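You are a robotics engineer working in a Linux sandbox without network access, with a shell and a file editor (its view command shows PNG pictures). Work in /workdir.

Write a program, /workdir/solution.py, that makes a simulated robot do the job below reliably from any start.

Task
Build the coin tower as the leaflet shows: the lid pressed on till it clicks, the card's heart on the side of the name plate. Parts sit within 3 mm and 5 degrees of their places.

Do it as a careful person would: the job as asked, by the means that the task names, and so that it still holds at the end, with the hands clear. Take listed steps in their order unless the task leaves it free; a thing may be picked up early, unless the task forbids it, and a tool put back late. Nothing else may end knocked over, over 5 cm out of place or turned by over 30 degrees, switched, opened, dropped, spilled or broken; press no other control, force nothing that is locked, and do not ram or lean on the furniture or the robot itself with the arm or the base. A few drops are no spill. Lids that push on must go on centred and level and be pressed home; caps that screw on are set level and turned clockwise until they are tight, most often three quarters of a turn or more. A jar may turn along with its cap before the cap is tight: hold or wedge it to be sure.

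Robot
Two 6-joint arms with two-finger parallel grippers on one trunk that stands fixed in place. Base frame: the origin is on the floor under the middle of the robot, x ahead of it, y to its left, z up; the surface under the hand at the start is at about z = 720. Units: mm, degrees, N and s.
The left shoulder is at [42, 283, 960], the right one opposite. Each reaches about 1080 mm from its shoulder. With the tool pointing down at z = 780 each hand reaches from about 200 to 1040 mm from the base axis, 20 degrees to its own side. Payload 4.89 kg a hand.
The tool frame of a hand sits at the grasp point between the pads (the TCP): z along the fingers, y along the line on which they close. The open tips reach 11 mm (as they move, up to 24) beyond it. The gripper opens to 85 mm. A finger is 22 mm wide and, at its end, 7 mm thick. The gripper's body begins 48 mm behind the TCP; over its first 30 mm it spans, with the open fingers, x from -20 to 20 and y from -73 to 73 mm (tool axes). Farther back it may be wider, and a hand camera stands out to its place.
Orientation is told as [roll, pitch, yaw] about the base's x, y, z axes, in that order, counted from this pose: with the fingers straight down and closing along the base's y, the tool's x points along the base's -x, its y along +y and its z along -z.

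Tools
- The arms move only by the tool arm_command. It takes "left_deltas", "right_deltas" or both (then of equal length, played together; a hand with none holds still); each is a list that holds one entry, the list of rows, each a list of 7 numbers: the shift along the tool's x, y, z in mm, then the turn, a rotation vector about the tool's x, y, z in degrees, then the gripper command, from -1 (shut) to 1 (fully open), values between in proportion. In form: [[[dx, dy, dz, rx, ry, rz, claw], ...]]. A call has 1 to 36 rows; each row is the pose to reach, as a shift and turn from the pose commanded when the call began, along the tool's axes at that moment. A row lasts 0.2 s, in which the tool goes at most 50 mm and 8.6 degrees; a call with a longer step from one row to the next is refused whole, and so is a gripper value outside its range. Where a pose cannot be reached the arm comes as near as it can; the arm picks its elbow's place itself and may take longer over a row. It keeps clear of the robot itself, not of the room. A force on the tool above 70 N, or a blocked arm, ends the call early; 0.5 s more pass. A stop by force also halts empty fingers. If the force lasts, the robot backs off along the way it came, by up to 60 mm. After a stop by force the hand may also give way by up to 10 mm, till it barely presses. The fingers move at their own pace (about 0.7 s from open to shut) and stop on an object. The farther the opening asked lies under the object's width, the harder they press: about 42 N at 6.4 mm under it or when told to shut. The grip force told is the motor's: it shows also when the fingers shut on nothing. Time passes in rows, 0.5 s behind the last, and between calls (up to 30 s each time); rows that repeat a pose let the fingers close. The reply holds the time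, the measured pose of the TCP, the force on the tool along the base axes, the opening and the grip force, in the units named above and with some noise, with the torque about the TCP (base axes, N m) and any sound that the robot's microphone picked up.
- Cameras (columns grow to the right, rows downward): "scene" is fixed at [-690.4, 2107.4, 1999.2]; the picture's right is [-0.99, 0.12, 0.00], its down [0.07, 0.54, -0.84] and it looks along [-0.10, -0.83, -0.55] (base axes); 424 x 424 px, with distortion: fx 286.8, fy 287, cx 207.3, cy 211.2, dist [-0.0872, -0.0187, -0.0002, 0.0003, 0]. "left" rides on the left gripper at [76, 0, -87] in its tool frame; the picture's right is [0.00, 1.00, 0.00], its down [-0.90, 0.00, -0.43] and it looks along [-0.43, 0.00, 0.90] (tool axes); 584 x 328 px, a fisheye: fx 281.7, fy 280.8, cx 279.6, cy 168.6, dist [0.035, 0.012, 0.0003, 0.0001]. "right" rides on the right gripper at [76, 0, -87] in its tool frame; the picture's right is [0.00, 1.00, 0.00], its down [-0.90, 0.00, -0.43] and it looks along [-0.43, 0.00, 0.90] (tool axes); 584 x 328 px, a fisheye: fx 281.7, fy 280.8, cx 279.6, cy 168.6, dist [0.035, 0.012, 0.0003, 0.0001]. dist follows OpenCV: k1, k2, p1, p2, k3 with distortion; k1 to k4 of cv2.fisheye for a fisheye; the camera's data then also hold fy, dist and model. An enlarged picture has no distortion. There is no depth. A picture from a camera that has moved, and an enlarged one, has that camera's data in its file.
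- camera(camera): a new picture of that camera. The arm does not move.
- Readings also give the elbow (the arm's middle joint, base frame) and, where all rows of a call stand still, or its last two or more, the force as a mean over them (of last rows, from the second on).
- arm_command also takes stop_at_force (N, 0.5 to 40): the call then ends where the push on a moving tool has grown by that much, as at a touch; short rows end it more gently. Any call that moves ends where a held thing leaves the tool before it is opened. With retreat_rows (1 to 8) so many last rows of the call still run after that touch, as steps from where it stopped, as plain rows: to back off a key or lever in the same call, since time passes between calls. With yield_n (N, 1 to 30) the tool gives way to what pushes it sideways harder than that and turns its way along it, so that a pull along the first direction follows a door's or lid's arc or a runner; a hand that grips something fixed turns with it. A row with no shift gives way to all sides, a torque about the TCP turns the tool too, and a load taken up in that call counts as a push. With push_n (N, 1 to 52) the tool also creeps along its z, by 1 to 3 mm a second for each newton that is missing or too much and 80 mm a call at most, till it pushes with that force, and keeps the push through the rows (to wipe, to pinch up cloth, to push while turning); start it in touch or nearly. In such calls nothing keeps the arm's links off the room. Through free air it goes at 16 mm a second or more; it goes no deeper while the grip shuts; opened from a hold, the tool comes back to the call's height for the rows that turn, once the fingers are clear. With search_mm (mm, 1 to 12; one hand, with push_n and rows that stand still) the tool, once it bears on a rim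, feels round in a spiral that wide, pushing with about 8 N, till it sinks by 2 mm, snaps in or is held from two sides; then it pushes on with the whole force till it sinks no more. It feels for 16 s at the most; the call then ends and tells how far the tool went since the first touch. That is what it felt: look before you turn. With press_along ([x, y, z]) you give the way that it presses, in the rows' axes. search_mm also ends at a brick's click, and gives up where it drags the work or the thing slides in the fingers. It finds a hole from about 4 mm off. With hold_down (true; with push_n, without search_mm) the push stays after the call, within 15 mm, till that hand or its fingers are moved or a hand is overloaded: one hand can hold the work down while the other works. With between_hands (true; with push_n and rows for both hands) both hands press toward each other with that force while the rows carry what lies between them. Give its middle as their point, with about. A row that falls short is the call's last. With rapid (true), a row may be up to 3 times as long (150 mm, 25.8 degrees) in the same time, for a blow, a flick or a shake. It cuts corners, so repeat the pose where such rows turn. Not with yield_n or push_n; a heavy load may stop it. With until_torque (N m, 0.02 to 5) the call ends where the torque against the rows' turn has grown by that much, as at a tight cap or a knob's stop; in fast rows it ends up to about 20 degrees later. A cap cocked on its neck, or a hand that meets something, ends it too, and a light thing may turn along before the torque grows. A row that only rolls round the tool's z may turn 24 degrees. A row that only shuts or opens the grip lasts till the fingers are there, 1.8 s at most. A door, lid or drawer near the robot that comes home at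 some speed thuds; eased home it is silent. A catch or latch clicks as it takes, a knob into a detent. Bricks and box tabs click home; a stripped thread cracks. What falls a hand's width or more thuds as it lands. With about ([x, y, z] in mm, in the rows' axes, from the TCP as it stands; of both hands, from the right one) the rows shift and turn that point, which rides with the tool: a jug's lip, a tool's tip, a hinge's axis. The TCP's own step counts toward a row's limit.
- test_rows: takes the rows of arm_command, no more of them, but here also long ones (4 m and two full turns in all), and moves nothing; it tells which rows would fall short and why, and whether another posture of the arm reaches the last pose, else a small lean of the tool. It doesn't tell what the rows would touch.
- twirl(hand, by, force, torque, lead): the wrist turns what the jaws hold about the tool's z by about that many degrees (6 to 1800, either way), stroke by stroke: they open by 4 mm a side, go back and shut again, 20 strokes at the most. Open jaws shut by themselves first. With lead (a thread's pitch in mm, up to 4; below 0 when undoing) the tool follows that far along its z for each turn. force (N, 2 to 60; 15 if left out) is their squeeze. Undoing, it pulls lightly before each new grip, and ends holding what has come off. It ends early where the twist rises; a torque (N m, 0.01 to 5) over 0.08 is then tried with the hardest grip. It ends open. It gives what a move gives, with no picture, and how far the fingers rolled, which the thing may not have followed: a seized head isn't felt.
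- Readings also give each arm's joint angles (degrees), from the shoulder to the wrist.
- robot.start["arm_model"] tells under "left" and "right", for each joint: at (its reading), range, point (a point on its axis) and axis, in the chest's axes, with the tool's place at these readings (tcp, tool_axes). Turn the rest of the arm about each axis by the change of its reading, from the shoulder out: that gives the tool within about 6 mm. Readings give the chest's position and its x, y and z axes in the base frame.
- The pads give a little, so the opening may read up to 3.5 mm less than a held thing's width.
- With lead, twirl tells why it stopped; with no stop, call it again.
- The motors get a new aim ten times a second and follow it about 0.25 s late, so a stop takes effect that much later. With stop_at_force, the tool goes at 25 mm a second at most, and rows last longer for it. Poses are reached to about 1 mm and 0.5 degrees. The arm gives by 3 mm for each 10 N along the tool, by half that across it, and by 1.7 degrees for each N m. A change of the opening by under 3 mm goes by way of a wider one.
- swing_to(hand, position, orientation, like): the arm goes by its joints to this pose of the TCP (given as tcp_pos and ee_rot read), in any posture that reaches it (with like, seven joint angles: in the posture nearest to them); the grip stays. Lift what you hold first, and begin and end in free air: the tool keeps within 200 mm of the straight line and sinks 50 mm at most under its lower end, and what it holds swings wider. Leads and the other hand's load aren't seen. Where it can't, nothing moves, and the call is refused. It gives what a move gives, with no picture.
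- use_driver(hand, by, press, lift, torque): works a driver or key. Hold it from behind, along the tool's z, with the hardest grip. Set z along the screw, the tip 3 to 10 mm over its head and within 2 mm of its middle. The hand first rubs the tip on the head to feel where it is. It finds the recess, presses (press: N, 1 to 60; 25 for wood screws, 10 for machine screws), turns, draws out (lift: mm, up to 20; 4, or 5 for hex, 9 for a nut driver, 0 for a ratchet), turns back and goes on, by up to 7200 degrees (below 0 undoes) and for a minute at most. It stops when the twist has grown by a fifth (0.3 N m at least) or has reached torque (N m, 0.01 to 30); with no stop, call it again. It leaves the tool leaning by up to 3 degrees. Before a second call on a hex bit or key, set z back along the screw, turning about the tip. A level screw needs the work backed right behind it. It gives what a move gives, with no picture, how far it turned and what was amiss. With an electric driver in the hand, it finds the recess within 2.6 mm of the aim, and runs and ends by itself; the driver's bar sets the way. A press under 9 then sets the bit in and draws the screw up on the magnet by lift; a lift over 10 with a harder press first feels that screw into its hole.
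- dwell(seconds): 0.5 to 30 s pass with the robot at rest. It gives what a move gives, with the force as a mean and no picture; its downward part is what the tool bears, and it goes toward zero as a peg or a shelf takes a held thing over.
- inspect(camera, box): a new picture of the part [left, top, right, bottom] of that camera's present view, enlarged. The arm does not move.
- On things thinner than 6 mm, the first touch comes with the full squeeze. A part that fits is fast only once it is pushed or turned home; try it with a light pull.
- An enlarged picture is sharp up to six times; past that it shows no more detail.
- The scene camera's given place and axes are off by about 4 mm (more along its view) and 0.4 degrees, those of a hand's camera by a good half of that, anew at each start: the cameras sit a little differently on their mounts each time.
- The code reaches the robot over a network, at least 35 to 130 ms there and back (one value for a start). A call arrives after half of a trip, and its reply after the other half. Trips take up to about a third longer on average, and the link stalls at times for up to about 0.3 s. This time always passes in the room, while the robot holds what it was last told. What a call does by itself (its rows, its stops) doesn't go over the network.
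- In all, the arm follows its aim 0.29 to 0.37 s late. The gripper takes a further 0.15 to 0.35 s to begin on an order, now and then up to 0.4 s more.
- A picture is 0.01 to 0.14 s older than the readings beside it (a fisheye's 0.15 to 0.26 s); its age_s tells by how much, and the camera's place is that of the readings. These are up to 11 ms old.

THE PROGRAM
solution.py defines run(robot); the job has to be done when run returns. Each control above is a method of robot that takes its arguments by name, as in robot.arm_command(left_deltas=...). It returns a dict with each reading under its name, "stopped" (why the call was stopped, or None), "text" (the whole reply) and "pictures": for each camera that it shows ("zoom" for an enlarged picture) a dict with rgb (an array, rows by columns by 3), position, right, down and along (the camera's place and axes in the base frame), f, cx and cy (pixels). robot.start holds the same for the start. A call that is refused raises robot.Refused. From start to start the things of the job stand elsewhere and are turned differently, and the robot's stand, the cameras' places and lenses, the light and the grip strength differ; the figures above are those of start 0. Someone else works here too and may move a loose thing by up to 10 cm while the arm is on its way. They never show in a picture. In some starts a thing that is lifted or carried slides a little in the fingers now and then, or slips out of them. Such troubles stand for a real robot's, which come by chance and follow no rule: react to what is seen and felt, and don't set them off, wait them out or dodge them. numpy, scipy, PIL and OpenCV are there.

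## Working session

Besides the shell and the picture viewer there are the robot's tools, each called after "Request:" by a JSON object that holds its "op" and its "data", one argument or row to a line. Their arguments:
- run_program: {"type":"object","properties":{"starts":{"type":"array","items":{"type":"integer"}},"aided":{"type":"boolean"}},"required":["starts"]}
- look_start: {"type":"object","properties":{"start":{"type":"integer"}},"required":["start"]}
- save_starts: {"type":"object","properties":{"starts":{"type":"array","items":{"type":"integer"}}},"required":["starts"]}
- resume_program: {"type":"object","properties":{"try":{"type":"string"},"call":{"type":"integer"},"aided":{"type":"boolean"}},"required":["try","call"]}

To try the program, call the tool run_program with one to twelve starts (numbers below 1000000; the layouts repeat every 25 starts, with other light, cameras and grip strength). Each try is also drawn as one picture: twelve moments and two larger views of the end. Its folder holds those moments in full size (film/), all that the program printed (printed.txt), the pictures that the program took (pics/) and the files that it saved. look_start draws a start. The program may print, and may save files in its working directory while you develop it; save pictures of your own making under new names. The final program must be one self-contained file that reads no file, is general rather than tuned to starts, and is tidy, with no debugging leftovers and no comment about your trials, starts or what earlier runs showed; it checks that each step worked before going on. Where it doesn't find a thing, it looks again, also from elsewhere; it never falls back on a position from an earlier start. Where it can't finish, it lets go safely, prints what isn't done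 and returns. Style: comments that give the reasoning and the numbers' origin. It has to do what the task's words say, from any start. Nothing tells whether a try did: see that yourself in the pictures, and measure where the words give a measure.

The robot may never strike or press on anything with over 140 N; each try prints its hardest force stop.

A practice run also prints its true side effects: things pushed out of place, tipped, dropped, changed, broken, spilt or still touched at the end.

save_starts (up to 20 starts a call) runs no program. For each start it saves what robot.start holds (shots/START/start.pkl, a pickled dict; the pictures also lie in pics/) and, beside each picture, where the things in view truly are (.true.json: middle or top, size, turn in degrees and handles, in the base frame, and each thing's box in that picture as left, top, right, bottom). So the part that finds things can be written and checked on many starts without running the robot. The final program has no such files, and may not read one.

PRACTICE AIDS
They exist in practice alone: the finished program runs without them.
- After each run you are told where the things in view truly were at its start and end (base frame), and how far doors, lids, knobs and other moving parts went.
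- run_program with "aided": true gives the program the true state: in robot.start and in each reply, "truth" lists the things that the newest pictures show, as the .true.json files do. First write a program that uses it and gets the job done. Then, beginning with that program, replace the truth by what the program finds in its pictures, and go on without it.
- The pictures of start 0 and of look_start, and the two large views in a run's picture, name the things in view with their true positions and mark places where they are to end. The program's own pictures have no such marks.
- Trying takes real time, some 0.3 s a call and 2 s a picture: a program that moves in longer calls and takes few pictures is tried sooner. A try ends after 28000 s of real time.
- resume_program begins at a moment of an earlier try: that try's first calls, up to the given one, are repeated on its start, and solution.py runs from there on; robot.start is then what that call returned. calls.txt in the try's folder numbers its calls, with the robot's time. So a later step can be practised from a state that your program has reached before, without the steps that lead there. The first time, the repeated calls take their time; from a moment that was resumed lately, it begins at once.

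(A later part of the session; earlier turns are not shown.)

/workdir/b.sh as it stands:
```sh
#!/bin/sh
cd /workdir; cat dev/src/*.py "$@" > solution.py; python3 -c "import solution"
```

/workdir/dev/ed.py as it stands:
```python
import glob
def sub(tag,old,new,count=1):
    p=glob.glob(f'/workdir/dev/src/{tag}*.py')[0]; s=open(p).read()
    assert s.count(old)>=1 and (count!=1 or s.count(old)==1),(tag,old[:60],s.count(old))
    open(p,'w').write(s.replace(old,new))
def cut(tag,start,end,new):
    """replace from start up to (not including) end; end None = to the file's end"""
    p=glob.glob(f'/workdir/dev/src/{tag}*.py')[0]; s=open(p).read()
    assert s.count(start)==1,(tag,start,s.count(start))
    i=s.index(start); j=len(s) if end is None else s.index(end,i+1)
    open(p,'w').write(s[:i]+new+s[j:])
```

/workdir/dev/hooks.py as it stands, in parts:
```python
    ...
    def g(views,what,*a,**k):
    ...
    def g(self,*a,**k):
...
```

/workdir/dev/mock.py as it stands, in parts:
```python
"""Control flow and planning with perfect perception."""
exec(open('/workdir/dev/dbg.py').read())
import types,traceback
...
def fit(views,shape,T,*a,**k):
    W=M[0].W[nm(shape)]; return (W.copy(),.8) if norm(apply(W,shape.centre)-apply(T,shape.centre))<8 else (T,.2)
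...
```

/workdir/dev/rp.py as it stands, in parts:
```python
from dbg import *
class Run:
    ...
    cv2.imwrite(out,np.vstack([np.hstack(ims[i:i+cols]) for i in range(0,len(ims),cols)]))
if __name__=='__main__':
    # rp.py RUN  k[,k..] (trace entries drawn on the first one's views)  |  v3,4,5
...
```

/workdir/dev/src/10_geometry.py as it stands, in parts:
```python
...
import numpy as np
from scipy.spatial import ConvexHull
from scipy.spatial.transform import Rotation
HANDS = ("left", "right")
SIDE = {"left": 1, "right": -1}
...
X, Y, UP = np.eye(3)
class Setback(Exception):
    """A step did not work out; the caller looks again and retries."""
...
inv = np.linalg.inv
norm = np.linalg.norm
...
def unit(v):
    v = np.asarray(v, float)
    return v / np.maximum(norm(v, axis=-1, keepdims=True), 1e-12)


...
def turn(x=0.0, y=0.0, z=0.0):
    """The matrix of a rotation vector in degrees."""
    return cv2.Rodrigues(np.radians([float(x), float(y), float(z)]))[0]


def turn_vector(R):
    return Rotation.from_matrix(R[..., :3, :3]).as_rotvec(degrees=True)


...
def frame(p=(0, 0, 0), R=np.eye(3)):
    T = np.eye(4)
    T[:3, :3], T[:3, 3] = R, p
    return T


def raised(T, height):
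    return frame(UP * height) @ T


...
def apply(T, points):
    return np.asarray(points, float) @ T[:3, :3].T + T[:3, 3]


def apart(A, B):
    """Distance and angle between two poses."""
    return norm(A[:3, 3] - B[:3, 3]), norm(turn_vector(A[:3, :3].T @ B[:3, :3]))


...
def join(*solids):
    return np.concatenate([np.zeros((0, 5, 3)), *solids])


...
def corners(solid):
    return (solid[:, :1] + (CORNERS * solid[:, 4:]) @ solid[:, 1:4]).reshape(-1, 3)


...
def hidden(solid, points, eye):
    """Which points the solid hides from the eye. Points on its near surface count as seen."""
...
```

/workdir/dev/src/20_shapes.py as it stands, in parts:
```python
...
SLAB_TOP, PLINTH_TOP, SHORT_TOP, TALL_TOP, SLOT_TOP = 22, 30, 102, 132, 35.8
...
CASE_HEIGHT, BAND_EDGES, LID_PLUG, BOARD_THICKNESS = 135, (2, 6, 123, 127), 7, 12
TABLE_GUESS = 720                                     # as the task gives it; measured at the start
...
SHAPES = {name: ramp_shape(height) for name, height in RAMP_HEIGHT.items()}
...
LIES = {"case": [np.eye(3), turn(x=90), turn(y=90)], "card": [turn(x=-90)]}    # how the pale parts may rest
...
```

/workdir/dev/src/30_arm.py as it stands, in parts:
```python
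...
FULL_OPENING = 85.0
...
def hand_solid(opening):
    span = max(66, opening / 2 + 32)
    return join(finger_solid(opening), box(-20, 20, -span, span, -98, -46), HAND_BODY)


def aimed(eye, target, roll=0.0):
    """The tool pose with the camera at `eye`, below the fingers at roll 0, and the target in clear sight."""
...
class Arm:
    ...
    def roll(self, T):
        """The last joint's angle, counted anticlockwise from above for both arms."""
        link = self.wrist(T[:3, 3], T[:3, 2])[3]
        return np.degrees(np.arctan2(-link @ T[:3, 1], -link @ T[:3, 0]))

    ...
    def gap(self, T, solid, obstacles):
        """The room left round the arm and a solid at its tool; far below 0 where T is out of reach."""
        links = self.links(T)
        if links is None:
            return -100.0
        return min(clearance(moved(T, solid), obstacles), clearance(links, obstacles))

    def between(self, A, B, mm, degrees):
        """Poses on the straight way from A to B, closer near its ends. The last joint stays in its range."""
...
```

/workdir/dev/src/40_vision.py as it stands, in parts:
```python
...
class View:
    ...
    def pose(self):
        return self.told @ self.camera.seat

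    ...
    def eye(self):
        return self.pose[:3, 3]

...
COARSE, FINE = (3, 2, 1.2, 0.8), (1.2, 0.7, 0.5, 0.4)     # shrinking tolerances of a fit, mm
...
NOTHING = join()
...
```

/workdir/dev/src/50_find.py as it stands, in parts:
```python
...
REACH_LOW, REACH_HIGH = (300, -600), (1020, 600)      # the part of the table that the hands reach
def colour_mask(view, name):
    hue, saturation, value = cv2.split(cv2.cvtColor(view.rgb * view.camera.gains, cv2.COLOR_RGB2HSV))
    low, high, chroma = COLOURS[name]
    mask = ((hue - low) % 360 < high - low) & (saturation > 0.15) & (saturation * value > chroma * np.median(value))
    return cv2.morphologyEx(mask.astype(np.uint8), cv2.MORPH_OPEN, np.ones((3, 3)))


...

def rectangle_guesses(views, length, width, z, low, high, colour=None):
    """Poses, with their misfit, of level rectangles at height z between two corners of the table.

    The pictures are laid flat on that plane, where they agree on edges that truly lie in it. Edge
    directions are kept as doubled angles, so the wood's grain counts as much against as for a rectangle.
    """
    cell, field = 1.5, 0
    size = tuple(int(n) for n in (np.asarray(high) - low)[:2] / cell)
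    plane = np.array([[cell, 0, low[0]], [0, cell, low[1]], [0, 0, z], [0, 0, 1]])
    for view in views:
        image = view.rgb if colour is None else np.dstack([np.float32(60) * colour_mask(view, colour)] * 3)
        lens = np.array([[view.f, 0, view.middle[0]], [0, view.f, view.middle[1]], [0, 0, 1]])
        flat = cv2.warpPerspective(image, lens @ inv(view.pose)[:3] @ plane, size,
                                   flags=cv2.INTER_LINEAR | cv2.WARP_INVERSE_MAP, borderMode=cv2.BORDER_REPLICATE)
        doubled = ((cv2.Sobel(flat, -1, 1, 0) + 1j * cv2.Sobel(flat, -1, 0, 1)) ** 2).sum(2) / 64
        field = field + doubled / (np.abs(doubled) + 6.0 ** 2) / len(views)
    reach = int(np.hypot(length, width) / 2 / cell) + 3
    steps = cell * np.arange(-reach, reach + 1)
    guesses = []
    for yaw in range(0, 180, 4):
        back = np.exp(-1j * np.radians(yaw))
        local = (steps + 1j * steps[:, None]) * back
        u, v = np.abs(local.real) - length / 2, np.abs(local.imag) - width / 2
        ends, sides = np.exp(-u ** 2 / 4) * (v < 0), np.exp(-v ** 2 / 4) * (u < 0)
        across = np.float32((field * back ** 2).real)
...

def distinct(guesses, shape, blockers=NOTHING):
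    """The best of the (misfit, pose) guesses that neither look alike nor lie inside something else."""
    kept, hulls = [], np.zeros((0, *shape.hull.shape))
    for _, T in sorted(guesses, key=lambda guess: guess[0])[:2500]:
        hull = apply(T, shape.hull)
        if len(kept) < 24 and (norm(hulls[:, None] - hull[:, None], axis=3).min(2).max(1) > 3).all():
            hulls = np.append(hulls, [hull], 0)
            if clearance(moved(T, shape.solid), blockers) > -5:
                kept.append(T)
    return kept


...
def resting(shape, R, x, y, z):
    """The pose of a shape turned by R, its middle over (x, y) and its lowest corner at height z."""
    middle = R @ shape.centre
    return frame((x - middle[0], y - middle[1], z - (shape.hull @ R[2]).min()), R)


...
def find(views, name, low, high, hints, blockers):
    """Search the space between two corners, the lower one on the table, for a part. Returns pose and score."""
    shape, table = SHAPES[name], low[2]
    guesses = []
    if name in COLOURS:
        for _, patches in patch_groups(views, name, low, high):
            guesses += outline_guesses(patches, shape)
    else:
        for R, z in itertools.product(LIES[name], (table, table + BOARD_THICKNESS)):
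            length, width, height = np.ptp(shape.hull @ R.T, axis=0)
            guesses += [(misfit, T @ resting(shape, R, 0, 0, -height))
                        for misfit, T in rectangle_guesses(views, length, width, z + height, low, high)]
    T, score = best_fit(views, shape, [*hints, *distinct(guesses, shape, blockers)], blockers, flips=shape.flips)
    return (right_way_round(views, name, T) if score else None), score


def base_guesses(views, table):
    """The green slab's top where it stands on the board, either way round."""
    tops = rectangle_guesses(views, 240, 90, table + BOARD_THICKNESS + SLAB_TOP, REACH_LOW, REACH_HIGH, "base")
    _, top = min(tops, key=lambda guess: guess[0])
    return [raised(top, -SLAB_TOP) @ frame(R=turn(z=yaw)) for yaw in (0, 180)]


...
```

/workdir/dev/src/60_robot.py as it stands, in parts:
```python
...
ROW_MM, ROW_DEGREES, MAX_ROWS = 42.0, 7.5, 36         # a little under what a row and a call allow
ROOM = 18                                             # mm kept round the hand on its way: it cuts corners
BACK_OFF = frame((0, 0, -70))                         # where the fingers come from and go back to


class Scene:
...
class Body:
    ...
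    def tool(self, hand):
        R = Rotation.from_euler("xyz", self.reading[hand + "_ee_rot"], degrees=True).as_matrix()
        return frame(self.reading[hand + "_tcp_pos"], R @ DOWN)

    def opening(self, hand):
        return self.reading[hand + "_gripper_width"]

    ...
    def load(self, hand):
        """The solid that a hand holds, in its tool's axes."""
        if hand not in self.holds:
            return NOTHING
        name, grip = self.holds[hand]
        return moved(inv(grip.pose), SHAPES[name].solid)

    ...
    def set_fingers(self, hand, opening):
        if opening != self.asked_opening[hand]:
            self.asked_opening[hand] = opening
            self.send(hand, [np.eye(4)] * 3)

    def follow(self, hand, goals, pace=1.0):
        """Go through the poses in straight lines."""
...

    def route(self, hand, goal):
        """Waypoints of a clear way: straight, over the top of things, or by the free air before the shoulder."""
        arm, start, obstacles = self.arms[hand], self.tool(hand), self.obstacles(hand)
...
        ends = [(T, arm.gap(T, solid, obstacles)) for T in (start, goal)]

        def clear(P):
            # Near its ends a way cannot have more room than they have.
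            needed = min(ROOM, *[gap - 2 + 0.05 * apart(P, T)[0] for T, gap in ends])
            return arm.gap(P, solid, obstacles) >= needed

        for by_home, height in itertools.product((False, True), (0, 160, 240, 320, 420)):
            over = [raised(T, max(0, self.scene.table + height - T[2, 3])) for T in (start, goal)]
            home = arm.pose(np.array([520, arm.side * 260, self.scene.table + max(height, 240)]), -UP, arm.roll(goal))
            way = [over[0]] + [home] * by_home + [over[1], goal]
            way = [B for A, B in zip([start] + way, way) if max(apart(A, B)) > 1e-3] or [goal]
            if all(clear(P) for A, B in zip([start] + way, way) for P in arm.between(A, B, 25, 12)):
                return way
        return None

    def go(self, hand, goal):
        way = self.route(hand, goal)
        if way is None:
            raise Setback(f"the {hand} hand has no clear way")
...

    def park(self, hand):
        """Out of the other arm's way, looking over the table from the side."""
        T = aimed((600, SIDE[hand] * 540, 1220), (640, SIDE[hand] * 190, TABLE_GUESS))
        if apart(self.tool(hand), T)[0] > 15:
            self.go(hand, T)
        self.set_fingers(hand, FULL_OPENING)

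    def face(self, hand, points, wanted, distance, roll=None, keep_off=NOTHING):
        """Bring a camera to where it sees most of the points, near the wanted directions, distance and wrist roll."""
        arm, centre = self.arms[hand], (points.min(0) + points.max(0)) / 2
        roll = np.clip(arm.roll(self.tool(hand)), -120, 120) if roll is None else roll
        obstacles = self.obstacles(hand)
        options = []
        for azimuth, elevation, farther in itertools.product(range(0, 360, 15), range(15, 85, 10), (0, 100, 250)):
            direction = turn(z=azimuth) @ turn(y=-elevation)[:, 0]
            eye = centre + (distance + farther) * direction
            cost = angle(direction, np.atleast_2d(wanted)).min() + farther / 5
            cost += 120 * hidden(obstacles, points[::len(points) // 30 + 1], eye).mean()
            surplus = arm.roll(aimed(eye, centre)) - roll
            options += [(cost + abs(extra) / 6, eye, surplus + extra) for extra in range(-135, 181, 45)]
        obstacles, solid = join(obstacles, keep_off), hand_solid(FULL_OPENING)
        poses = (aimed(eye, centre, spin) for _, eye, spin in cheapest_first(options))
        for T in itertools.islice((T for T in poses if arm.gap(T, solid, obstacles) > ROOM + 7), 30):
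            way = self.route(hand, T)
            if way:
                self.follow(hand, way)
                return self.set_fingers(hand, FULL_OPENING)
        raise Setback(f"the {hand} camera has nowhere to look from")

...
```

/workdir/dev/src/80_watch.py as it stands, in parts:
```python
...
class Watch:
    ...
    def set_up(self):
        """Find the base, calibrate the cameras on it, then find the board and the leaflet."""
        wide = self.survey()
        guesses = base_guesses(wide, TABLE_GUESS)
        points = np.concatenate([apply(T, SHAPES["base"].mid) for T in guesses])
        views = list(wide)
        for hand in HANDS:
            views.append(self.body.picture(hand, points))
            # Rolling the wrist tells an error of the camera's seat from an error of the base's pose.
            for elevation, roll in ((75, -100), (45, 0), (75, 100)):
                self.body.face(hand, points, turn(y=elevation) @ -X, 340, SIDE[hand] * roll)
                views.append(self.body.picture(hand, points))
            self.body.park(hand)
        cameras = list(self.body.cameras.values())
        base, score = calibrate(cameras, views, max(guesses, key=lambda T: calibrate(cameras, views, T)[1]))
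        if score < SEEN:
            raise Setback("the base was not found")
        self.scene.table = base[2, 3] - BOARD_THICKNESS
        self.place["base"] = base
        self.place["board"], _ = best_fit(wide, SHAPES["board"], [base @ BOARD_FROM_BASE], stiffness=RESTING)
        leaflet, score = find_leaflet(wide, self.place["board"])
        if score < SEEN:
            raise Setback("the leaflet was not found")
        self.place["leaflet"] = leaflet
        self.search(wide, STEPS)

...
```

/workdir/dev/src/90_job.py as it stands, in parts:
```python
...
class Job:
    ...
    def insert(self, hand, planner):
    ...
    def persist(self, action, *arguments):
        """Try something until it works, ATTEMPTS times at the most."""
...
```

View /tmp/o.png

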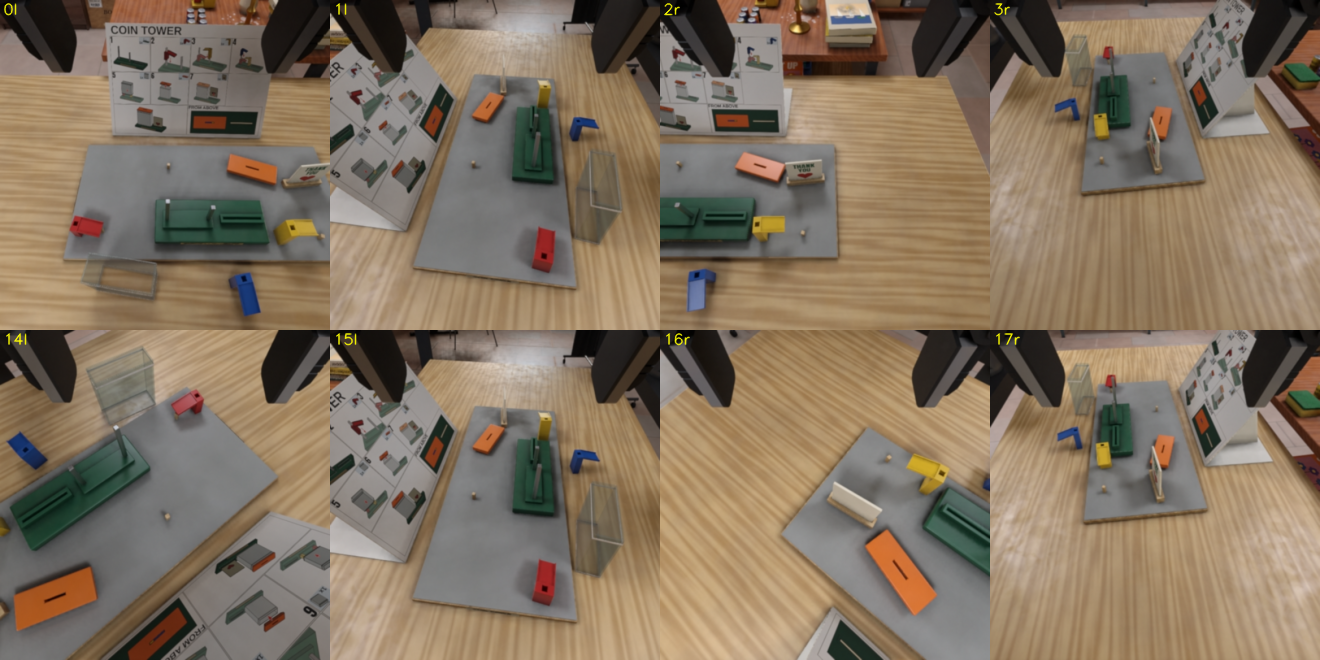

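```bash
cd /workdir && python3 - <<'E'
import sys; sys.path.insert(0,'/workdir/dev')
from ed import *
sub('10','from scipy.spatial import ConvexHull','from scipy.sparse.csgraph import dijkstra\nfrom scipy.spatial import ConvexHull')
cut('60','    def route(self','    def face(','''    def route(self, hand, goal):
        """Waypoints of the quickest clear way, by poses over and behind its ends or before the shoulder."""
        arm, start, obstacles = self.arms[hand], self.tool(hand), self.obstacles(hand)
        solid = join(hand_solid(self.opening(hand)), self.load(hand))
        ends = [(T[:3, 3], arm.gap(T, solid, obstacles)) for T in (start, goal)]

        def clear(P):
            # Near its ends a way cannot have more room than they have.
            needed = min(ROOM, *[gap - 2 + 0.05 * norm(P[:3, 3] - end) for end, gap in ends])
            return arm.gap(P, solid, obstacles) >= needed

        stops = [start, goal]
        for T, height in itertools.product((start, goal), self.scene.table + np.array([0, 170, 270, 400])):
            homeward = frame(120 * unit((arm.root - T[:3, 3]) * (1, 1, 0)))
            home = arm.pose(np.array([520, arm.side * 280, height]), -UP, arm.roll(T))
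            poses = (raised(P, max(0, height - P[2, 3])) for P in (T, T @ BACK_OFF @ BACK_OFF, homeward @ T, home))
            stops += filter(clear, poses)
        rows = np.array([[max(np.divide(apart(A, B), (ROW_MM, ROW_DEGREES))) + 3 for B in stops] for A in stops])
        checked = set()
        for _ in range(200):                          # legs are checked only when the quickest way needs them
            _, onward = dijkstra(rows, indices=1, return_predecessors=True)
            if onward[0] < 0:
                break
            way = [0]
            while way[-1] != 1:
                way.append(onward[way[-1]])
            for a, b in set(zip(way, way[1:])) - checked:
                checked.add((a, b))
                if not all(map(clear, arm.between(stops[a], stops[b], 25, 12))):
                    rows[a, b] = rows[b, a] = np.inf
            if np.isfinite(rows[way[:-1], way[1:]]).all():
                return [stops[k] for k in way[1:]]
        return None

    def go(self, hand, goal):
        way = self.route(hand, goal)
        if way is None:
            raise Setback(f"the {hand} hand has no clear way")
        self.follow(hand, way, 0.6 if hand in self.holds else 1.0)

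    def park(self, *hands):
        """Out of the other arm's way, looking over the table from the side. A hemmed-in hand goes last."""
        away = [hand for hand in hands if apart(self.tool(hand), PARKED[hand])[0] > 15]
        for hand in sorted(away, key=lambda hand: len(away) > 1 and self.route(hand, PARKED[hand]) is None):
            self.go(hand, PARKED[hand])
        for hand in hands:
            self.set_fingers(hand, FULL_OPENING)

''')
sub('60','> ROOM + 7), 30):','> ROOM + 7), 12):')
sub('60','''come from and go back to
''','''come from and go back to
PARKED = {hand: aimed((600, side * 540, 1220), (640, side * 190, TABLE_GUESS)) for hand, side in SIDE.items()}
''')
sub('10','''    return norm(A[:3, 3] - B[:3, 3]), norm(turn_vector(A[:3, :3].T @ B[:3, :3]))''','''    chord = norm(A[:3, :3] - B[:3, :3]) / np.sqrt(8)
    return norm(A[:3, 3] - B[:3, 3]), np.degrees(2 * np.arcsin(min(chord, 1)))''')
sub('80','''        for hand in HANDS:
            self.body.park(hand)
        views = [self''','''        self.body.park(*HANDS)
        views = [self''')
sub('90','''        for hand in HANDS:
            self.persist(self.body.park, hand)
''','''        self.persist(self.body.park, *HANDS)
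''')
E
(timeout 550 python3 dev/mock.py > /tmp/m0.txt &) ; cat > dev/t2.py <<'E'
from rp import *
r=Run('013_start20'); V=r.views(5); e=r.tr[5]; low,high,hints,bl=e['a']; true=r.tr[15]['r'][0]; sh=SHAPES['case']
print(fit(V,sh,true,COARSE,bl)[1],fit(V,sh,true,FINE,bl)[1])
G=[]
for R,z in itertools.product(LIES['case'],(low[2],low[2]+12)):
    l,w,h=np.ptp(sh.hull@R.T,axis=0); g=sorted([(m,T@resting(sh,R,0,0,-h)) for m,T in rectangle_guesses(V,l,w,z+h,low,high)],key=lambda g:g[0]); G+=g
    print(h,z,[(round(m,3),apply(T,sh.centre)[:2].round().tolist()) for m,T in g[:4]])
print([(round(norm(apply(T,sh.centre)-apply(true,sh.centre))),round(fit(V,sh,T,COARSE,bl)[1],2).item()) for T in distinct(G,sh,bl)])
E
python3 dev/t2.py; sleep 150; cat /tmp/m0.txt
```

```text
0.537323111831413 0.5215642543768392
135.0 719.7386264968501 [(-0.033, [666.0, 108.0]), (-0.032, [976.0, 213.0]), (-0.032, [969.0, 297.0]), (-0.031, [970.0, 254.0])]
135.0 731.7386264968501 [(-0.032, [939.0, -148.0]), (-0.032, [960.0, 262.0]), (-0.029, [1016.0, 309.0]), (-0.029, [958.0, 261.0])]
44.00000000000001 719.7386264968501 [(-0.025, [928.0, 422.0]), (-0.023, [945.0, 423.0]), (-0.022, [963.0, 426.0]), (-0.021, [940.0, 422.0])]
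44.00000000000001 731.7386264968501 [(-0.023, [993.0, 168.0]), (-0.023, [932.0, 426.0]), (-0.022, [993.0, 171.0]), (-0.022, [964.0, 170.0])]
114.0 719.7386264968501 [(-0.042, [1018.0, 236.0]), (-0.03, [1012.0, 279.0]), (-0.028, [1014.0, 276.0]), (-0.027, [1018.0, 237.0])]
114.0 731.7386264968501 [(-0.031, [1006.0, 210.0]), (-0.029, [1008.0, 212.0]), (-0.028, [998.0, 378.0]), (-0.026, [1017.0, 90.0])]
0 None 0 t465 pics 96 cpu 11
1 None 0 t498 pics 100 cpu 12
2 None 0 t475 pics 96 cpu 13
3 None 0 t493 pics 96 cpu 13
4 None 0 t564 pics 104 cpu 17
7 None 0 t501 pics 100 cpu 12
8 None 0 t496 pics 100 cpu 13
9 None 0 t556 pics 104 cpu 16
14 None 0 t517 pics 100 cpu 13
15 None 0 t544 pics 104 cpu 14
17 None 0 t533 pics 100 cpu 13Traceback (most recent call last):
  File "/workdir/dev/t2.py", line 8, in <module>
    print([(round(norm(apply(T,sh.centre)-apply(true,sh.centre))),round(fit(V,sh,T,COARSE,bl)[1],2).item()) for T in distinct(G,sh,bl)])
                                                                  ^^^^^^^^^^^^^^^^^^^^^^^^^^^^^^^^^^^^^^
AttributeError: 'float' object has no attribute 'item'
```

```bash
cd /workdir && python3 - <<'E'
import sys; sys.path.insert(0,'/workdir/dev')
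from ed import *
cut('50','def rectangle_guesses(','    reach = int(','''def unexplained(view, table, blockers):
    """1 where a picture looks at the table's free surface, 0 where at known things or at the room round it."""
    pixels = np.mgrid[4:view.size[1]:8, 4:view.size[0]:8][::-1]
    rays = view.rays(pixels.reshape(2, -1).T)
    spots = view.eye + rays * (table - view.eye[2]) / np.minimum(rays[:, 2:], -1e-3)
    free = (spots[:, :2] > np.subtract(REACH_LOW, 50)).all(1) & (spots[:, :2] < np.add(REACH_HIGH, 50)).all(1)
    free &= ~hidden(join(blockers, view.robot_solid), spots, view.eye)
    return cv2.resize(cv2.erode(np.float32(free).reshape(pixels.shape[1:]), None), tuple(map(int, view.size)))


def rectangle_guesses(views, length, width, heights, low, high, blockers=NOTHING, colour=None):
    """Poses, with their misfit, of a level rectangle that shows at the given heights between two corners.

    The pictures are laid flat on those planes, where they agree on edges that truly lie in them. Edge
    directions are kept as doubled angles, so the wood's grain counts as much against as for a rectangle.
    """
    cell, field = 1.5, 0
    size = tuple(int(n) for n in np.subtract(high[:2], low[:2]) / cell)
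    for view, z in itertools.product(views, heights):
        image = view.rgb if colour is None else np.dstack([np.float32(60) * colour_mask(view, colour)] * 3)
        lens = np.array([[view.f, 0, view.middle[0]], [0, view.f, view.middle[1]], [0, 0, 1]])
        plane = np.array([[cell, 0, low[0]], [0, cell, low[1]], [0, 0, z], [0, 0, 1]])
        flat, free = (cv2.warpPerspective(layer, lens @ inv(view.pose)[:3] @ plane, size, borderMode=border,
                                          flags=cv2.INTER_LINEAR | cv2.WARP_INVERSE_MAP)
                      for layer, border in ((image, cv2.BORDER_REPLICATE),
                                            (unexplained(view, low[2], blockers), cv2.BORDER_CONSTANT)))
        doubled = ((cv2.Sobel(flat, -1, 1, 0) + 1j * cv2.Sobel(flat, -1, 0, 1)) ** 2).sum(2) / 64
        field = field + free * doubled / (np.abs(doubled) + EDGE0 ** 2) / len(views)
''')
sub('50','''                        for misfit, T in rectangle_guesses(views, length, width, z + height, low, high)]''','''                        for misfit, T in rectangle_guesses(views, length, width, (z, z + height), low, high, blockers)]''')
sub('50','''    tops = rectangle_guesses(views, 240, 90, table + BOARD_THICKNESS + SLAB_TOP, REACH_LOW, REACH_HIGH, "base")''','''    tops = rectangle_guesses(views, 240, 90, [table + BOARD_THICKNESS + SLAB_TOP], (*REACH_LOW, table), REACH_HIGH,
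                             colour="base")''')
E
cat > dev/t2.py <<'E'
exec(open('dev/dbg.py').read()); exec(open('dev/rp.py').read().split("if __name__")[0].replace('from dbg import *',''))
sh=SHAPES['case']
for s in sys.argv[1:]:
  r=Run(f'013_start{s}'); V=r.views(5); e=r.tr[5]; low,high,hints,bl=e['a']; true=r.d['place']['case']; row=[s,round(e['r'][1],2)]
  for EDGE0 in (6,3):
    G=[]
    for R,z in itertools.product(LIES['case'],(low[2],low[2]+12)):
        l,w,h=np.ptp(sh.hull@R.T,axis=0); G+=[(m,T@resting(sh,R,0,0,-h)) for m,T in rectangle_guesses(V,l,w,(z,z+h),low,high,bl)]
    ht=apply(true,sh.hull); d=lambda T:norm(apply(T,sh.hull)[:,None]-ht,axis=2).min(1).max()
    row.append((min([k for k,T in enumerate(distinct(G,sh,bl)) if d(T)<8],default=None),f'{min([m for m,T in G if d(T)<8],default=0):.3f} {min(m for m,T in G if d(T)>120):.3f}'))
  print(*row)
E
python3 dev/t2.py 20 1 2 3 & python3 dev/t2.py 4 8 12 15; wait
```

```text
4 0.7 (2, '-0.276 -0.143') (0, '-0.455 -0.198')
8 0.56 (0, '-0.314 -0.092') (0, '-0.645 -0.189')
12 0.64 (4, '-0.168 -0.193') (0, '-0.276 -0.261')
15 0.66 (0, '-0.200 -0.142') (0, '-0.324 -0.156')
20 0.36 (2, '-0.113 -0.137') (0, '-0.239 -0.192')
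1 0.69 (1, '-0.263 -0.127') (1, '-0.414 -0.172')
2 0.51 (None, '-0.064 -0.162') (7, '-0.156 -0.197')
3 0.57 (14, '-0.124 -0.189') (1, '-0.234 -0.245')
```

```bash
cd /workdir && python3 - <<'E'
import sys; sys.path.insert(0,'/workdir/dev')
from ed import *
cut('50','def rectangle_guesses(','def distinct','''CELL = 1.5                                            # mm to a pixel of a picture laid flat


def flat_edges(views, z, low, high, blockers, colour):
    """The pictures' edges laid flat on the plane at height z, where they agree on those that truly lie in it.

    Directions are kept as doubled angles, so the wood's grain counts as much against as for a rectangle.
    """
    size = tuple(int(n) for n in np.subtract(high[:2], low[:2]) / CELL)
    plane = np.array([[CELL, 0, low[0]], [0, CELL, low[1]], [0, 0, z], [0, 0, 1]])
    field = 0
    for view in views:
        image = view.rgb if colour is None else np.dstack([np.float32(60) * colour_mask(view, colour)] * 3)
        lens = np.array([[view.f, 0, view.middle[0]], [0, view.f, view.middle[1]], [0, 0, 1]])
        flat, free = (cv2.warpPerspective(layer, lens @ inv(view.pose)[:3] @ plane, size, borderMode=border,
                                          flags=cv2.INTER_LINEAR | cv2.WARP_INVERSE_MAP)
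                      for layer, border in ((image, cv2.BORDER_REPLICATE),
                                            (unexplained(view, low[2], blockers), cv2.BORDER_CONSTANT)))
        doubled = ((cv2.Sobel(flat, -1, 1, 0) + 1j * cv2.Sobel(flat, -1, 0, 1)) ** 2).sum(2) / 64
        field = field + free * doubled / (np.abs(doubled) + EDGE0 ** 2) / len(views)
    return field


def rectangle_guesses(views, length, width, heights, low, high, blockers=NOTHING, colour=None):
    """Poses, with their misfit, of a level rectangle between two corners that shows at each of the heights."""
    fields = [flat_edges(views, z, low, high, blockers, colour) for z in heights]
    reach = int(np.hypot(length, width) / 2 / CELL) + 3
    steps = CELL * np.arange(-reach, reach + 1)
    guesses = []
    for yaw in range(0, 180, 4):
        back = np.exp(-1j * np.radians(yaw))
        local = (steps + 1j * steps[:, None]) * back
        u, v = np.abs(local.real) - length / 2, np.abs(local.imag) - width / 2
        ends, sides = np.exp(-u ** 2 / 4) * (v < 0), np.exp(-v ** 2 / 4) * (u < 0)
        match = 1
        for field in fields:
            across = np.float32((field * np.complex64(back ** 2)).real)
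            match = (match * cv2.filter2D(across, -1, ends / ends.sum()).clip(0)
                     * cv2.filter2D(-across, -1, sides / sides.sum()).clip(0))
        for _ in range(3):
            _, best, _, spot = cv2.minMaxLoc(match)
            guesses.append((-best, frame((*(CELL * np.array(spot) + low[:2]), heights[-1]), turn(z=yaw))))
            cv2.circle(match, spot, 6, 0, -1)
    return guesses


''')
E
sed -i 's/(6,3)/(3,2)/; s/:.3f/:.5f/g' dev/t2.py; time (python3 dev/t2.py 20 1 2 3 & python3 dev/t2.py 4 8 12 15; wait)
```

```text
4 0.7 (0, '-0.00998 -0.00130') (0, '-0.01436 -0.00145')
8 0.56 (0, '-0.02333 -0.00036') (0, '-0.03788 -0.00053')
12 0.64 (0, '-0.00354 -0.00216') (0, '-0.00508 -0.00269')
15 0.66 (0, '-0.00615 -0.00028') (0, '-0.00851 -0.00045')
20 0.36 (0, '-0.00287 -0.00067') (0, '-0.00459 -0.00082')
1 0.69 (0, '-0.00729 -0.00055') (0, '-0.01032 -0.00078')
2 0.51 (1, '-0.00123 -0.00051') (0, '-0.00239 -0.00073')
3 0.57 (0, '-0.00330 -0.00192') (0, '-0.00495 -0.00215')
real	2m52.753s
user	5m38.208s
sys	0m2.498s
```

```bash
cd /workdir && sed -i 's/CELL = 1.5 /CELL = 2.0 /; s/EDGE0 \*\* 2/2.5 ** 2/; s/range(0, 180, 4)/range(0, 180, 5)/; s/\*\* 2 \/ 4) \* (/** 2 \/ 6) * (/g' dev/src/50_find.py && sed -i 's/(3,2)/(3,)/' dev/t2.py; time (python3 dev/t2.py 20 1 2 3 & python3 dev/t2.py 4 8 12 15; wait); python3 - <<'E'
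import sys; sys.path.insert(0,'dev')
from rp import *
for s in (20,1,2,3,4,8,12,15):
    r=Run(f'013_start{s}'); print(np.round(min(apart(T,r.d['place']['base']) for T in base_guesses(r.views(5),720)),1),end=' ')
E
./b.sh dev/hooks.py
```

```text
20 0.36 (0, '-0.00495 -0.00089')
1 0.69 (0, '-0.01018 -0.00078')
2 0.51 (0, '-0.00212 -0.00097')
3 0.57 (0, '-0.00462 -0.00190')
4 0.7 (0, '-0.01365 -0.00122')
8 0.56 (0, '-0.03241 -0.00051')
12 0.64 (0, '-0.00493 -0.00291')
15 0.66 (0, '-0.00793 -0.00044')
[1.6 0.1] [1. 0.] [0.8 0.1] [1.5 0. ] [1.1 0. ] [1.2 0. ] [0.6 0.1] [1.2 0. ] 
real	0m45.747s
user	1m29.172s
sys	0m1.177s
```

Request:
{"op": "run_program", "data": {
  "starts": [3,1,4,2,8,15]
}}

```text
start 3: the program ran to its end; ended at 763 s after 274 calls; force stops 0; side effects: none; picture: runs/014_start3/film.png
truly, at the start (base frame, mm): red coin ramp middle [679.0, 254.0, 754.0], turned 81.0 degrees; yellow coin ramp middle [597.0, -197.0, 769.0], turned 94.0 degrees; blue coin ramp middle [721.0, -110.0, 762.0], turned 39.0 degrees; clear case middle [728.0, 382.0, 799.0], turned -53.0 degrees; heart card middle [650.0, -145.0, 782.0], turned -84.0 degrees; slotted lid middle [433.0, -140.0, 736.0], turned -26.0 degrees; coin tower base middle [555.0, 90.0, 798.0], turned -90.0 degrees; grey job board middle [620.0, 90.0, 736.0], turned -90.0 degrees; coin tower leaflet middle [879.0, 79.0, 853.0], turned -94.0 degrees
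truly, at the end (base frame, mm): red coin ramp middle [442.0, -87.0, 781.0], turned 1.0 degrees; yellow coin ramp middle [486.0, -85.0, 797.0], turned -178.0 degrees; blue coin ramp middle [441.0, -87.0, 833.0], turned 2.0 degrees; clear case middle [600.0, -215.0, 761.0], turned -173.0 degrees; heart card middle [655.0, -146.0, 782.0], turned -84.0 degrees; slotted lid middle [590.0, -146.0, 772.0], turned -173.0 degrees
Setback: the yellow slipped out of the fingers.
Setback: the fingers met something on their way to the lid.
Setback: the lid has slid too far in the fingers.
Setback: the lid cannot be passed to the other hand.
Setback: there is no place to put the lid down.
Setback: the lid cannot be passed to the other hand.
Setback: the lid cannot be passed to the other hand.
Setback: there is no place to put the lid down.
Setback: there is no place to put the lid down.
Not done: lid, card not fitted.
100.3 0.8 red[0.4 0.4] 0.3 yellow[0.2 0.5] 0.8 blue[1.0 0.1] 1.1 case[1.3 0.2] 0.5 cpu 76

start 1: the program ran to its end; ended at 833 s after 288 calls; force stops 0; side effects: none; picture: runs/014_start1/film.png
truly, at the start (base frame, mm): red coin ramp middle [483.0, -15.0, 732.0], turned -156.0 degrees; yellow coin ramp middle [641.0, -277.0, 769.0], turned -50.0 degrees; blue coin ramp middle [590.0, 159.0, 762.0], turned -144.0 degrees; clear case middle [597.0, 396.0, 742.0], turned -170.0 degrees; heart card middle [700.0, -245.0, 782.0], turned -84.0 degrees; slotted lid middle [740.0, -90.0, 741.0], turned -97.0 degrees; coin tower base middle [605.0, -10.0, 798.0], turned -90.0 degrees; grey job board middle [670.0, -10.0, 736.0], turned -90.0 degrees; coin tower leaflet middle [915.0, -6.0, 853.0], turned -90.0 degrees
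truly, at the end (base frame, mm): red coin ramp middle [584.0, -20.0, 784.0], turned -62.0 degrees; yellow coin ramp middle [605.0, -60.0, 799.0], turned 122.0 degrees; blue coin ramp middle [584.0, -21.0, 837.0], turned -61.0 degrees; clear case middle [624.0, -379.0, 787.0], turned 90.0 degrees; heart card middle [700.0, -246.0, 782.0], turned -84.0 degrees; slotted lid middle [624.0, -379.0, 858.0], turned 90.0 degrees
truly, parts that move: brown mailer right outer wall turns from 90 (shut) to 0 (open) degrees: -0 at the start, -0 to -0 on the way, -0 at the end; brown mailer back wall turns from 90 (shut) to 0 (open) degrees: -0 at the start, -0 to -0 on the way, -0 at the end; brown mailer lid turns from 90 (shut) to 0 (open) degrees: -0 at the start, -0 to -0 on the way, -0 at the end; brown mailer tuck flap turns from 90 (shut) to 0 (open) degrees: -0 at the start, -0 to -0 on the way, -0 at the end; brown mailer front wall turns from 90 (shut) to 0 (open) degrees: 0 at the start, 0 to 0 on the way, 0 at the end; brown mailer left outer wall turns from 90 (shut) to 0 (open) degrees: -0 at the start, -0 to -0 on the way, -0 at the end; brown mailer left inner wall turns from 90 (shut) to 0 (open) degrees: 0 at the start, 0 to 0 on the way, 0 at the end
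Setback: the case has moved.
Setback: the lid is not seen in the fingers.
Setback: the tower has been moved.
Setback: the lid cannot be passed to the other hand.
Setback: there is no place to put the lid down.
Setback: the lid cannot be passed to the other hand.
Setback: the lid cannot be passed to the other hand.
Setback: there is no place to put the lid down.
Setback: there is no place to put the lid down.
Not done: lid, card not fitted.
99.7 0.1 red[0.5 0.3] 0.5 yellow[0.5 0.2] -0.0 blue[0.4 0.2] pass 0.1 case[0.4 0.2] 1.4 cpu 93

start 4: the program ran to its end; ended at 885 s after 298 calls; force stops 3, the hardest at 80 N; side effects: none; picture: runs/014_start4/film.png
truly, at the start (base frame, mm): red coin ramp middle [808.0, 98.0, 754.0], turned -27.0 degrees; yellow coin ramp middle [684.0, -260.0, 769.0], turned 124.0 degrees; blue coin ramp middle [532.0, 200.0, 735.0], turned 87.0 degrees; clear case middle [635.0, 380.0, 742.0], turned -179.0 degrees; heart card middle [750.0, -245.0, 782.0], turned -84.0 degrees; slotted lid middle [761.0, -85.0, 741.0], turned -114.0 degrees; coin tower base middle [655.0, -10.0, 798.0], turned -90.0 degrees; grey job board middle [720.0, -10.0, 736.0], turned -90.0 degrees
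truly, at the end (base frame, mm): red coin ramp middle [828.0, -20.0, 785.0], turned 50.0 degrees; yellow coin ramp middle [856.0, 14.0, 797.0], turned -132.0 degrees; blue coin ramp middle [832.0, -20.0, 837.0], turned 50.0 degrees; clear case middle [745.0, -133.0, 762.0], turned 121.0 degrees; heart card middle [750.0, -246.0, 782.0], turned -84.0 degrees; slotted lid middle [685.0, -169.0, 764.0], turned -59.0 degrees
truly, parts that move: brown mailer front wall turns from 90 (shut) to 0 (open) degrees: 0 at the start, 0 to 0 on the way, 0 at the end; brown mailer left inner wall turns from 90 (shut) to 0 (open) degrees: 0 at the start, 0 to 0 on the way, 0 at the end
Setback: the lid is not seen in the fingers.
Setback: the lid is not seen in the fingers.
Setback: the lid is not seen in the fingers.
Setback: the right hand was stopped: stopped in row 21 (right hand): the force on the tool passed its limit at 70 N (the readings are from after the stop); the commanded pose is now the measured one.
Setback: the lid is not seen in the fingers.
Setback: the lid is not seen in the fingers.
Setback: the right hand was stopped: stopped in row 19 (right hand): the force on the tool passed its limit at 78 N (the readings are from after the stop); the commanded pose is now the measured one.
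Setback: the right hand was stopped: stopped in row 5 (right hand): the force on the tool passed its limit at 80 N (the readings are from after the stop); the commanded pose is now the measured one.
Setback: the lid slipped out of the fingers.
Not done: lid, card not fitted.
0.9 red[0.4 0.5] 0.4 yellow[0.3 0.4] pass 0.6 blue[0.6 0.2] pass 0.9 case[0.8 0.2] 1.0 cpu 76

start 2: the program ran to its end; ended at 637 s after 228 calls; force stops 0; side effects: none; picture: runs/014_start2/film.png
truly, at the start (base frame, mm): red coin ramp middle [626.0, 164.0, 754.0], turned 173.0 degrees; yellow coin ramp middle [811.0, -224.0, 769.0], turned -17.0 degrees; blue coin ramp middle [868.0, 246.0, 762.0], turned -17.0 degrees; clear case middle [790.0, -104.0, 799.0], turned 72.0 degrees; heart card middle [750.0, -245.0, 782.0], turned -84.0 degrees; slotted lid middle [526.0, -148.0, 729.0], turned 105.0 degrees; coin tower base middle [655.0, -10.0, 798.0], turned -90.0 degrees; grey job board middle [720.0, -10.0, 736.0], turned -90.0 degrees
truly, at the end (base frame, mm): red coin ramp middle [546.0, -162.0, 781.0], turned -5.0 degrees; yellow coin ramp middle [590.0, -166.0, 797.0], turned 174.0 degrees; blue coin ramp middle [545.0, -162.0, 833.0], turned -5.0 degrees; clear case middle [614.0, -420.0, 787.0], turned -94.0 degrees; heart card middle [751.0, -246.0, 782.0], turned -84.0 degrees; slotted lid middle [614.0, -420.0, 858.0], turned -94.0 degrees
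truly, parts that move: brown mailer back wall turns from 90 (shut) to 0 (open) degrees: -0 at the start, -0 to -0 on the way, -0 at the end; brown mailer lid turns from 90 (shut) to 0 (open) degrees: -0 at the start, -0 to -0 on the way, -0 at the end; brown mailer front wall turns from 90 (shut) to 0 (open) degrees: 0 at the start, 0 to 0 on the way, 0 at the end; brown mailer tuck flap turns from 90 (shut) to 0 (open) degrees: -0 at the start, -0 to -0 on the way, -0 at the end; brown mailer left lid wing turns from 90 (shut) to 0 (open) degrees: 0 at the start, 0 to 0 on the way, 0 at the end
Setback: the lid has slid too far in the fingers.
Setback: the lid cannot be passed to the other hand.
Setback: the lid cannot be passed to the other hand.
Setback: there is no place to put the lid down.
Setback: the lid cannot be passed to the other hand.
Setback: the lid cannot be passed to the other hand.
Setback: there is no place to put the lid down.
Setback: there is no place to put the lid down.
Not done: lid, card not fitted.
100.3 0.7 red[1.0 0.5] 0.5 yellow[0.8 0.6] 0.9 blue[0.9 0.2] 0.9 case[0.9 0.2] 1.2 cpu 66

start 8: the program ran to its end; ended at 763 s after 272 calls; force stops 0; side effects: none; picture: runs/014_start8/film.png
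truly, at the start (base frame, mm): red coin ramp middle [586.0, 235.0, 737.0], turned -95.0 degrees; yellow coin ramp middle [657.0, -422.0, 735.0], turned -3.0 degrees; blue coin ramp middle [458.0, 43.0, 750.0], turned 9.0 degrees; clear case middle [715.0, 133.0, 799.0], turned -112.0 degrees; heart card middle [650.0, -295.0, 782.0], turned -84.0 degrees; slotted lid middle [676.0, -113.0, 741.0], turned -52.0 degrees; coin tower base middle [555.0, -60.0, 798.0], turned -90.0 degrees; grey job board middle [620.0, -60.0, 736.0], turned -90.0 degrees; coin tower leaflet middle [893.0, -63.0, 853.0], turned -97.0 degrees
truly, at the end (base frame, mm): red coin ramp middle [542.0, -80.0, 784.0], turned -48.0 degrees; yellow coin ramp middle [568.0, -117.0, 799.0], turned 133.0 degrees; blue coin ramp middle [542.0, -81.0, 837.0], turned -51.0 degrees; clear case middle [771.0, -387.0, 752.0], turned 156.0 degrees; heart card middle [647.0, -264.0, 795.0], turned -84.0 degrees; slotted lid middle [800.0, -323.0, 753.0], turned 156.0 degrees
truly, parts that move: brown mailer left outer wall turns from 90 (shut) to 0 (open) degrees: -0 at the start, -0 to -0 on the way, -0 at the end; brown mailer left inner wall turns from 90 (shut) to 0 (open) degrees: 0 at the start, 0 to 0 on the way, 0 at the end
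Setback: the case has slid too far in the fingers.
Setback: the lid has slid too far in the fingers.
Setback: the lid cannot be passed to the other hand.
Setback: the lid cannot be passed to the other hand.
Setback: there is no place to put the lid down.
Setback: the lid cannot be passed to the other hand.
Setback: the lid cannot be passed to the other hand.
Setback: there is no place to put the lid down.
Setback: there is no place to put the lid down.
Not done: lid, card not fitted.
0.6 red[0.2 0.3] pass 1.0 yellow[0.7 0.3] 0.7 blue[0.5 0.3] pass 1.2 case[0.9 0.2] 1.2 cpu 70

start 15: the program ran to its end; ended at 866 s after 296 calls; force stops 0; side effects: none; picture: runs/014_start15/film.png
truly, at the start (base frame, mm): red coin ramp middle [527.0, 117.0, 754.0], turned -162.0 degrees; yellow coin ramp middle [427.0, -243.0, 750.0], turned 115.0 degrees; blue coin ramp middle [687.0, 100.0, 762.0], turned -19.0 degrees; clear case middle [399.0, 213.0, 742.0], turned -89.0 degrees; heart card middle [650.0, -295.0, 782.0], turned -84.0 degrees; slotted lid middle [672.0, -169.0, 741.0], turned 96.0 degrees; coin tower base middle [555.0, -60.0, 798.0], turned -90.0 degrees; grey job board middle [620.0, -60.0, 736.0], turned -90.0 degrees; coin tower leaflet middle [888.0, 44.0, 853.0], turned -92.0 degrees
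truly, at the end (base frame, mm): red coin ramp middle [554.0, -3.0, 784.0], turned -83.0 degrees; yellow coin ramp middle [554.0, -47.0, 799.0], turned 97.0 degrees; blue coin ramp middle [553.0, -3.0, 837.0], turned -86.0 degrees; clear case middle [554.0, -24.0, 821.0], turned 94.0 degrees; heart card middle [650.0, -295.0, 782.0], turned -84.0 degrees; slotted lid middle [613.0, -427.0, 732.0], turned -92.0 degrees
truly, parts that move: brown mailer left lid wing turns from 90 (shut) to 0 (open) degrees: 0 at the start, 0 to 0 on the way, 0 at the end; brown mailer left outer wall turns from 90 (shut) to 0 (open) degrees: -0 at the start, -0 to -0 on the way, -0 at the end; brown mailer left inner wall turns from 90 (shut) to 0 (open) degrees: 0 at the start, 0 to 0 on the way, 0 at the end
Setback: the blue slipped out of the fingers.
Setback: the lid has slid too far in the fingers.
Setback: the lid cannot be passed to the other hand.
Setback: the lid cannot be passed to the other hand.
Setback: there is no place to put the lid down.
Setback: the lid cannot be passed to the other hand.
Setback: the lid cannot be passed to the other hand.
Setback: there is no place to put the lid down.
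Setback: there is no place to put the lid down.
Not done: lid, card not fitted.
0.2 red[0.3 0.4] pass 69.5 0.5 yellow[0.7 0.3] 0.2 blue[0.6 0.4] pass 0.5 case[0.5 0.4] 1.8 cpu 77
```

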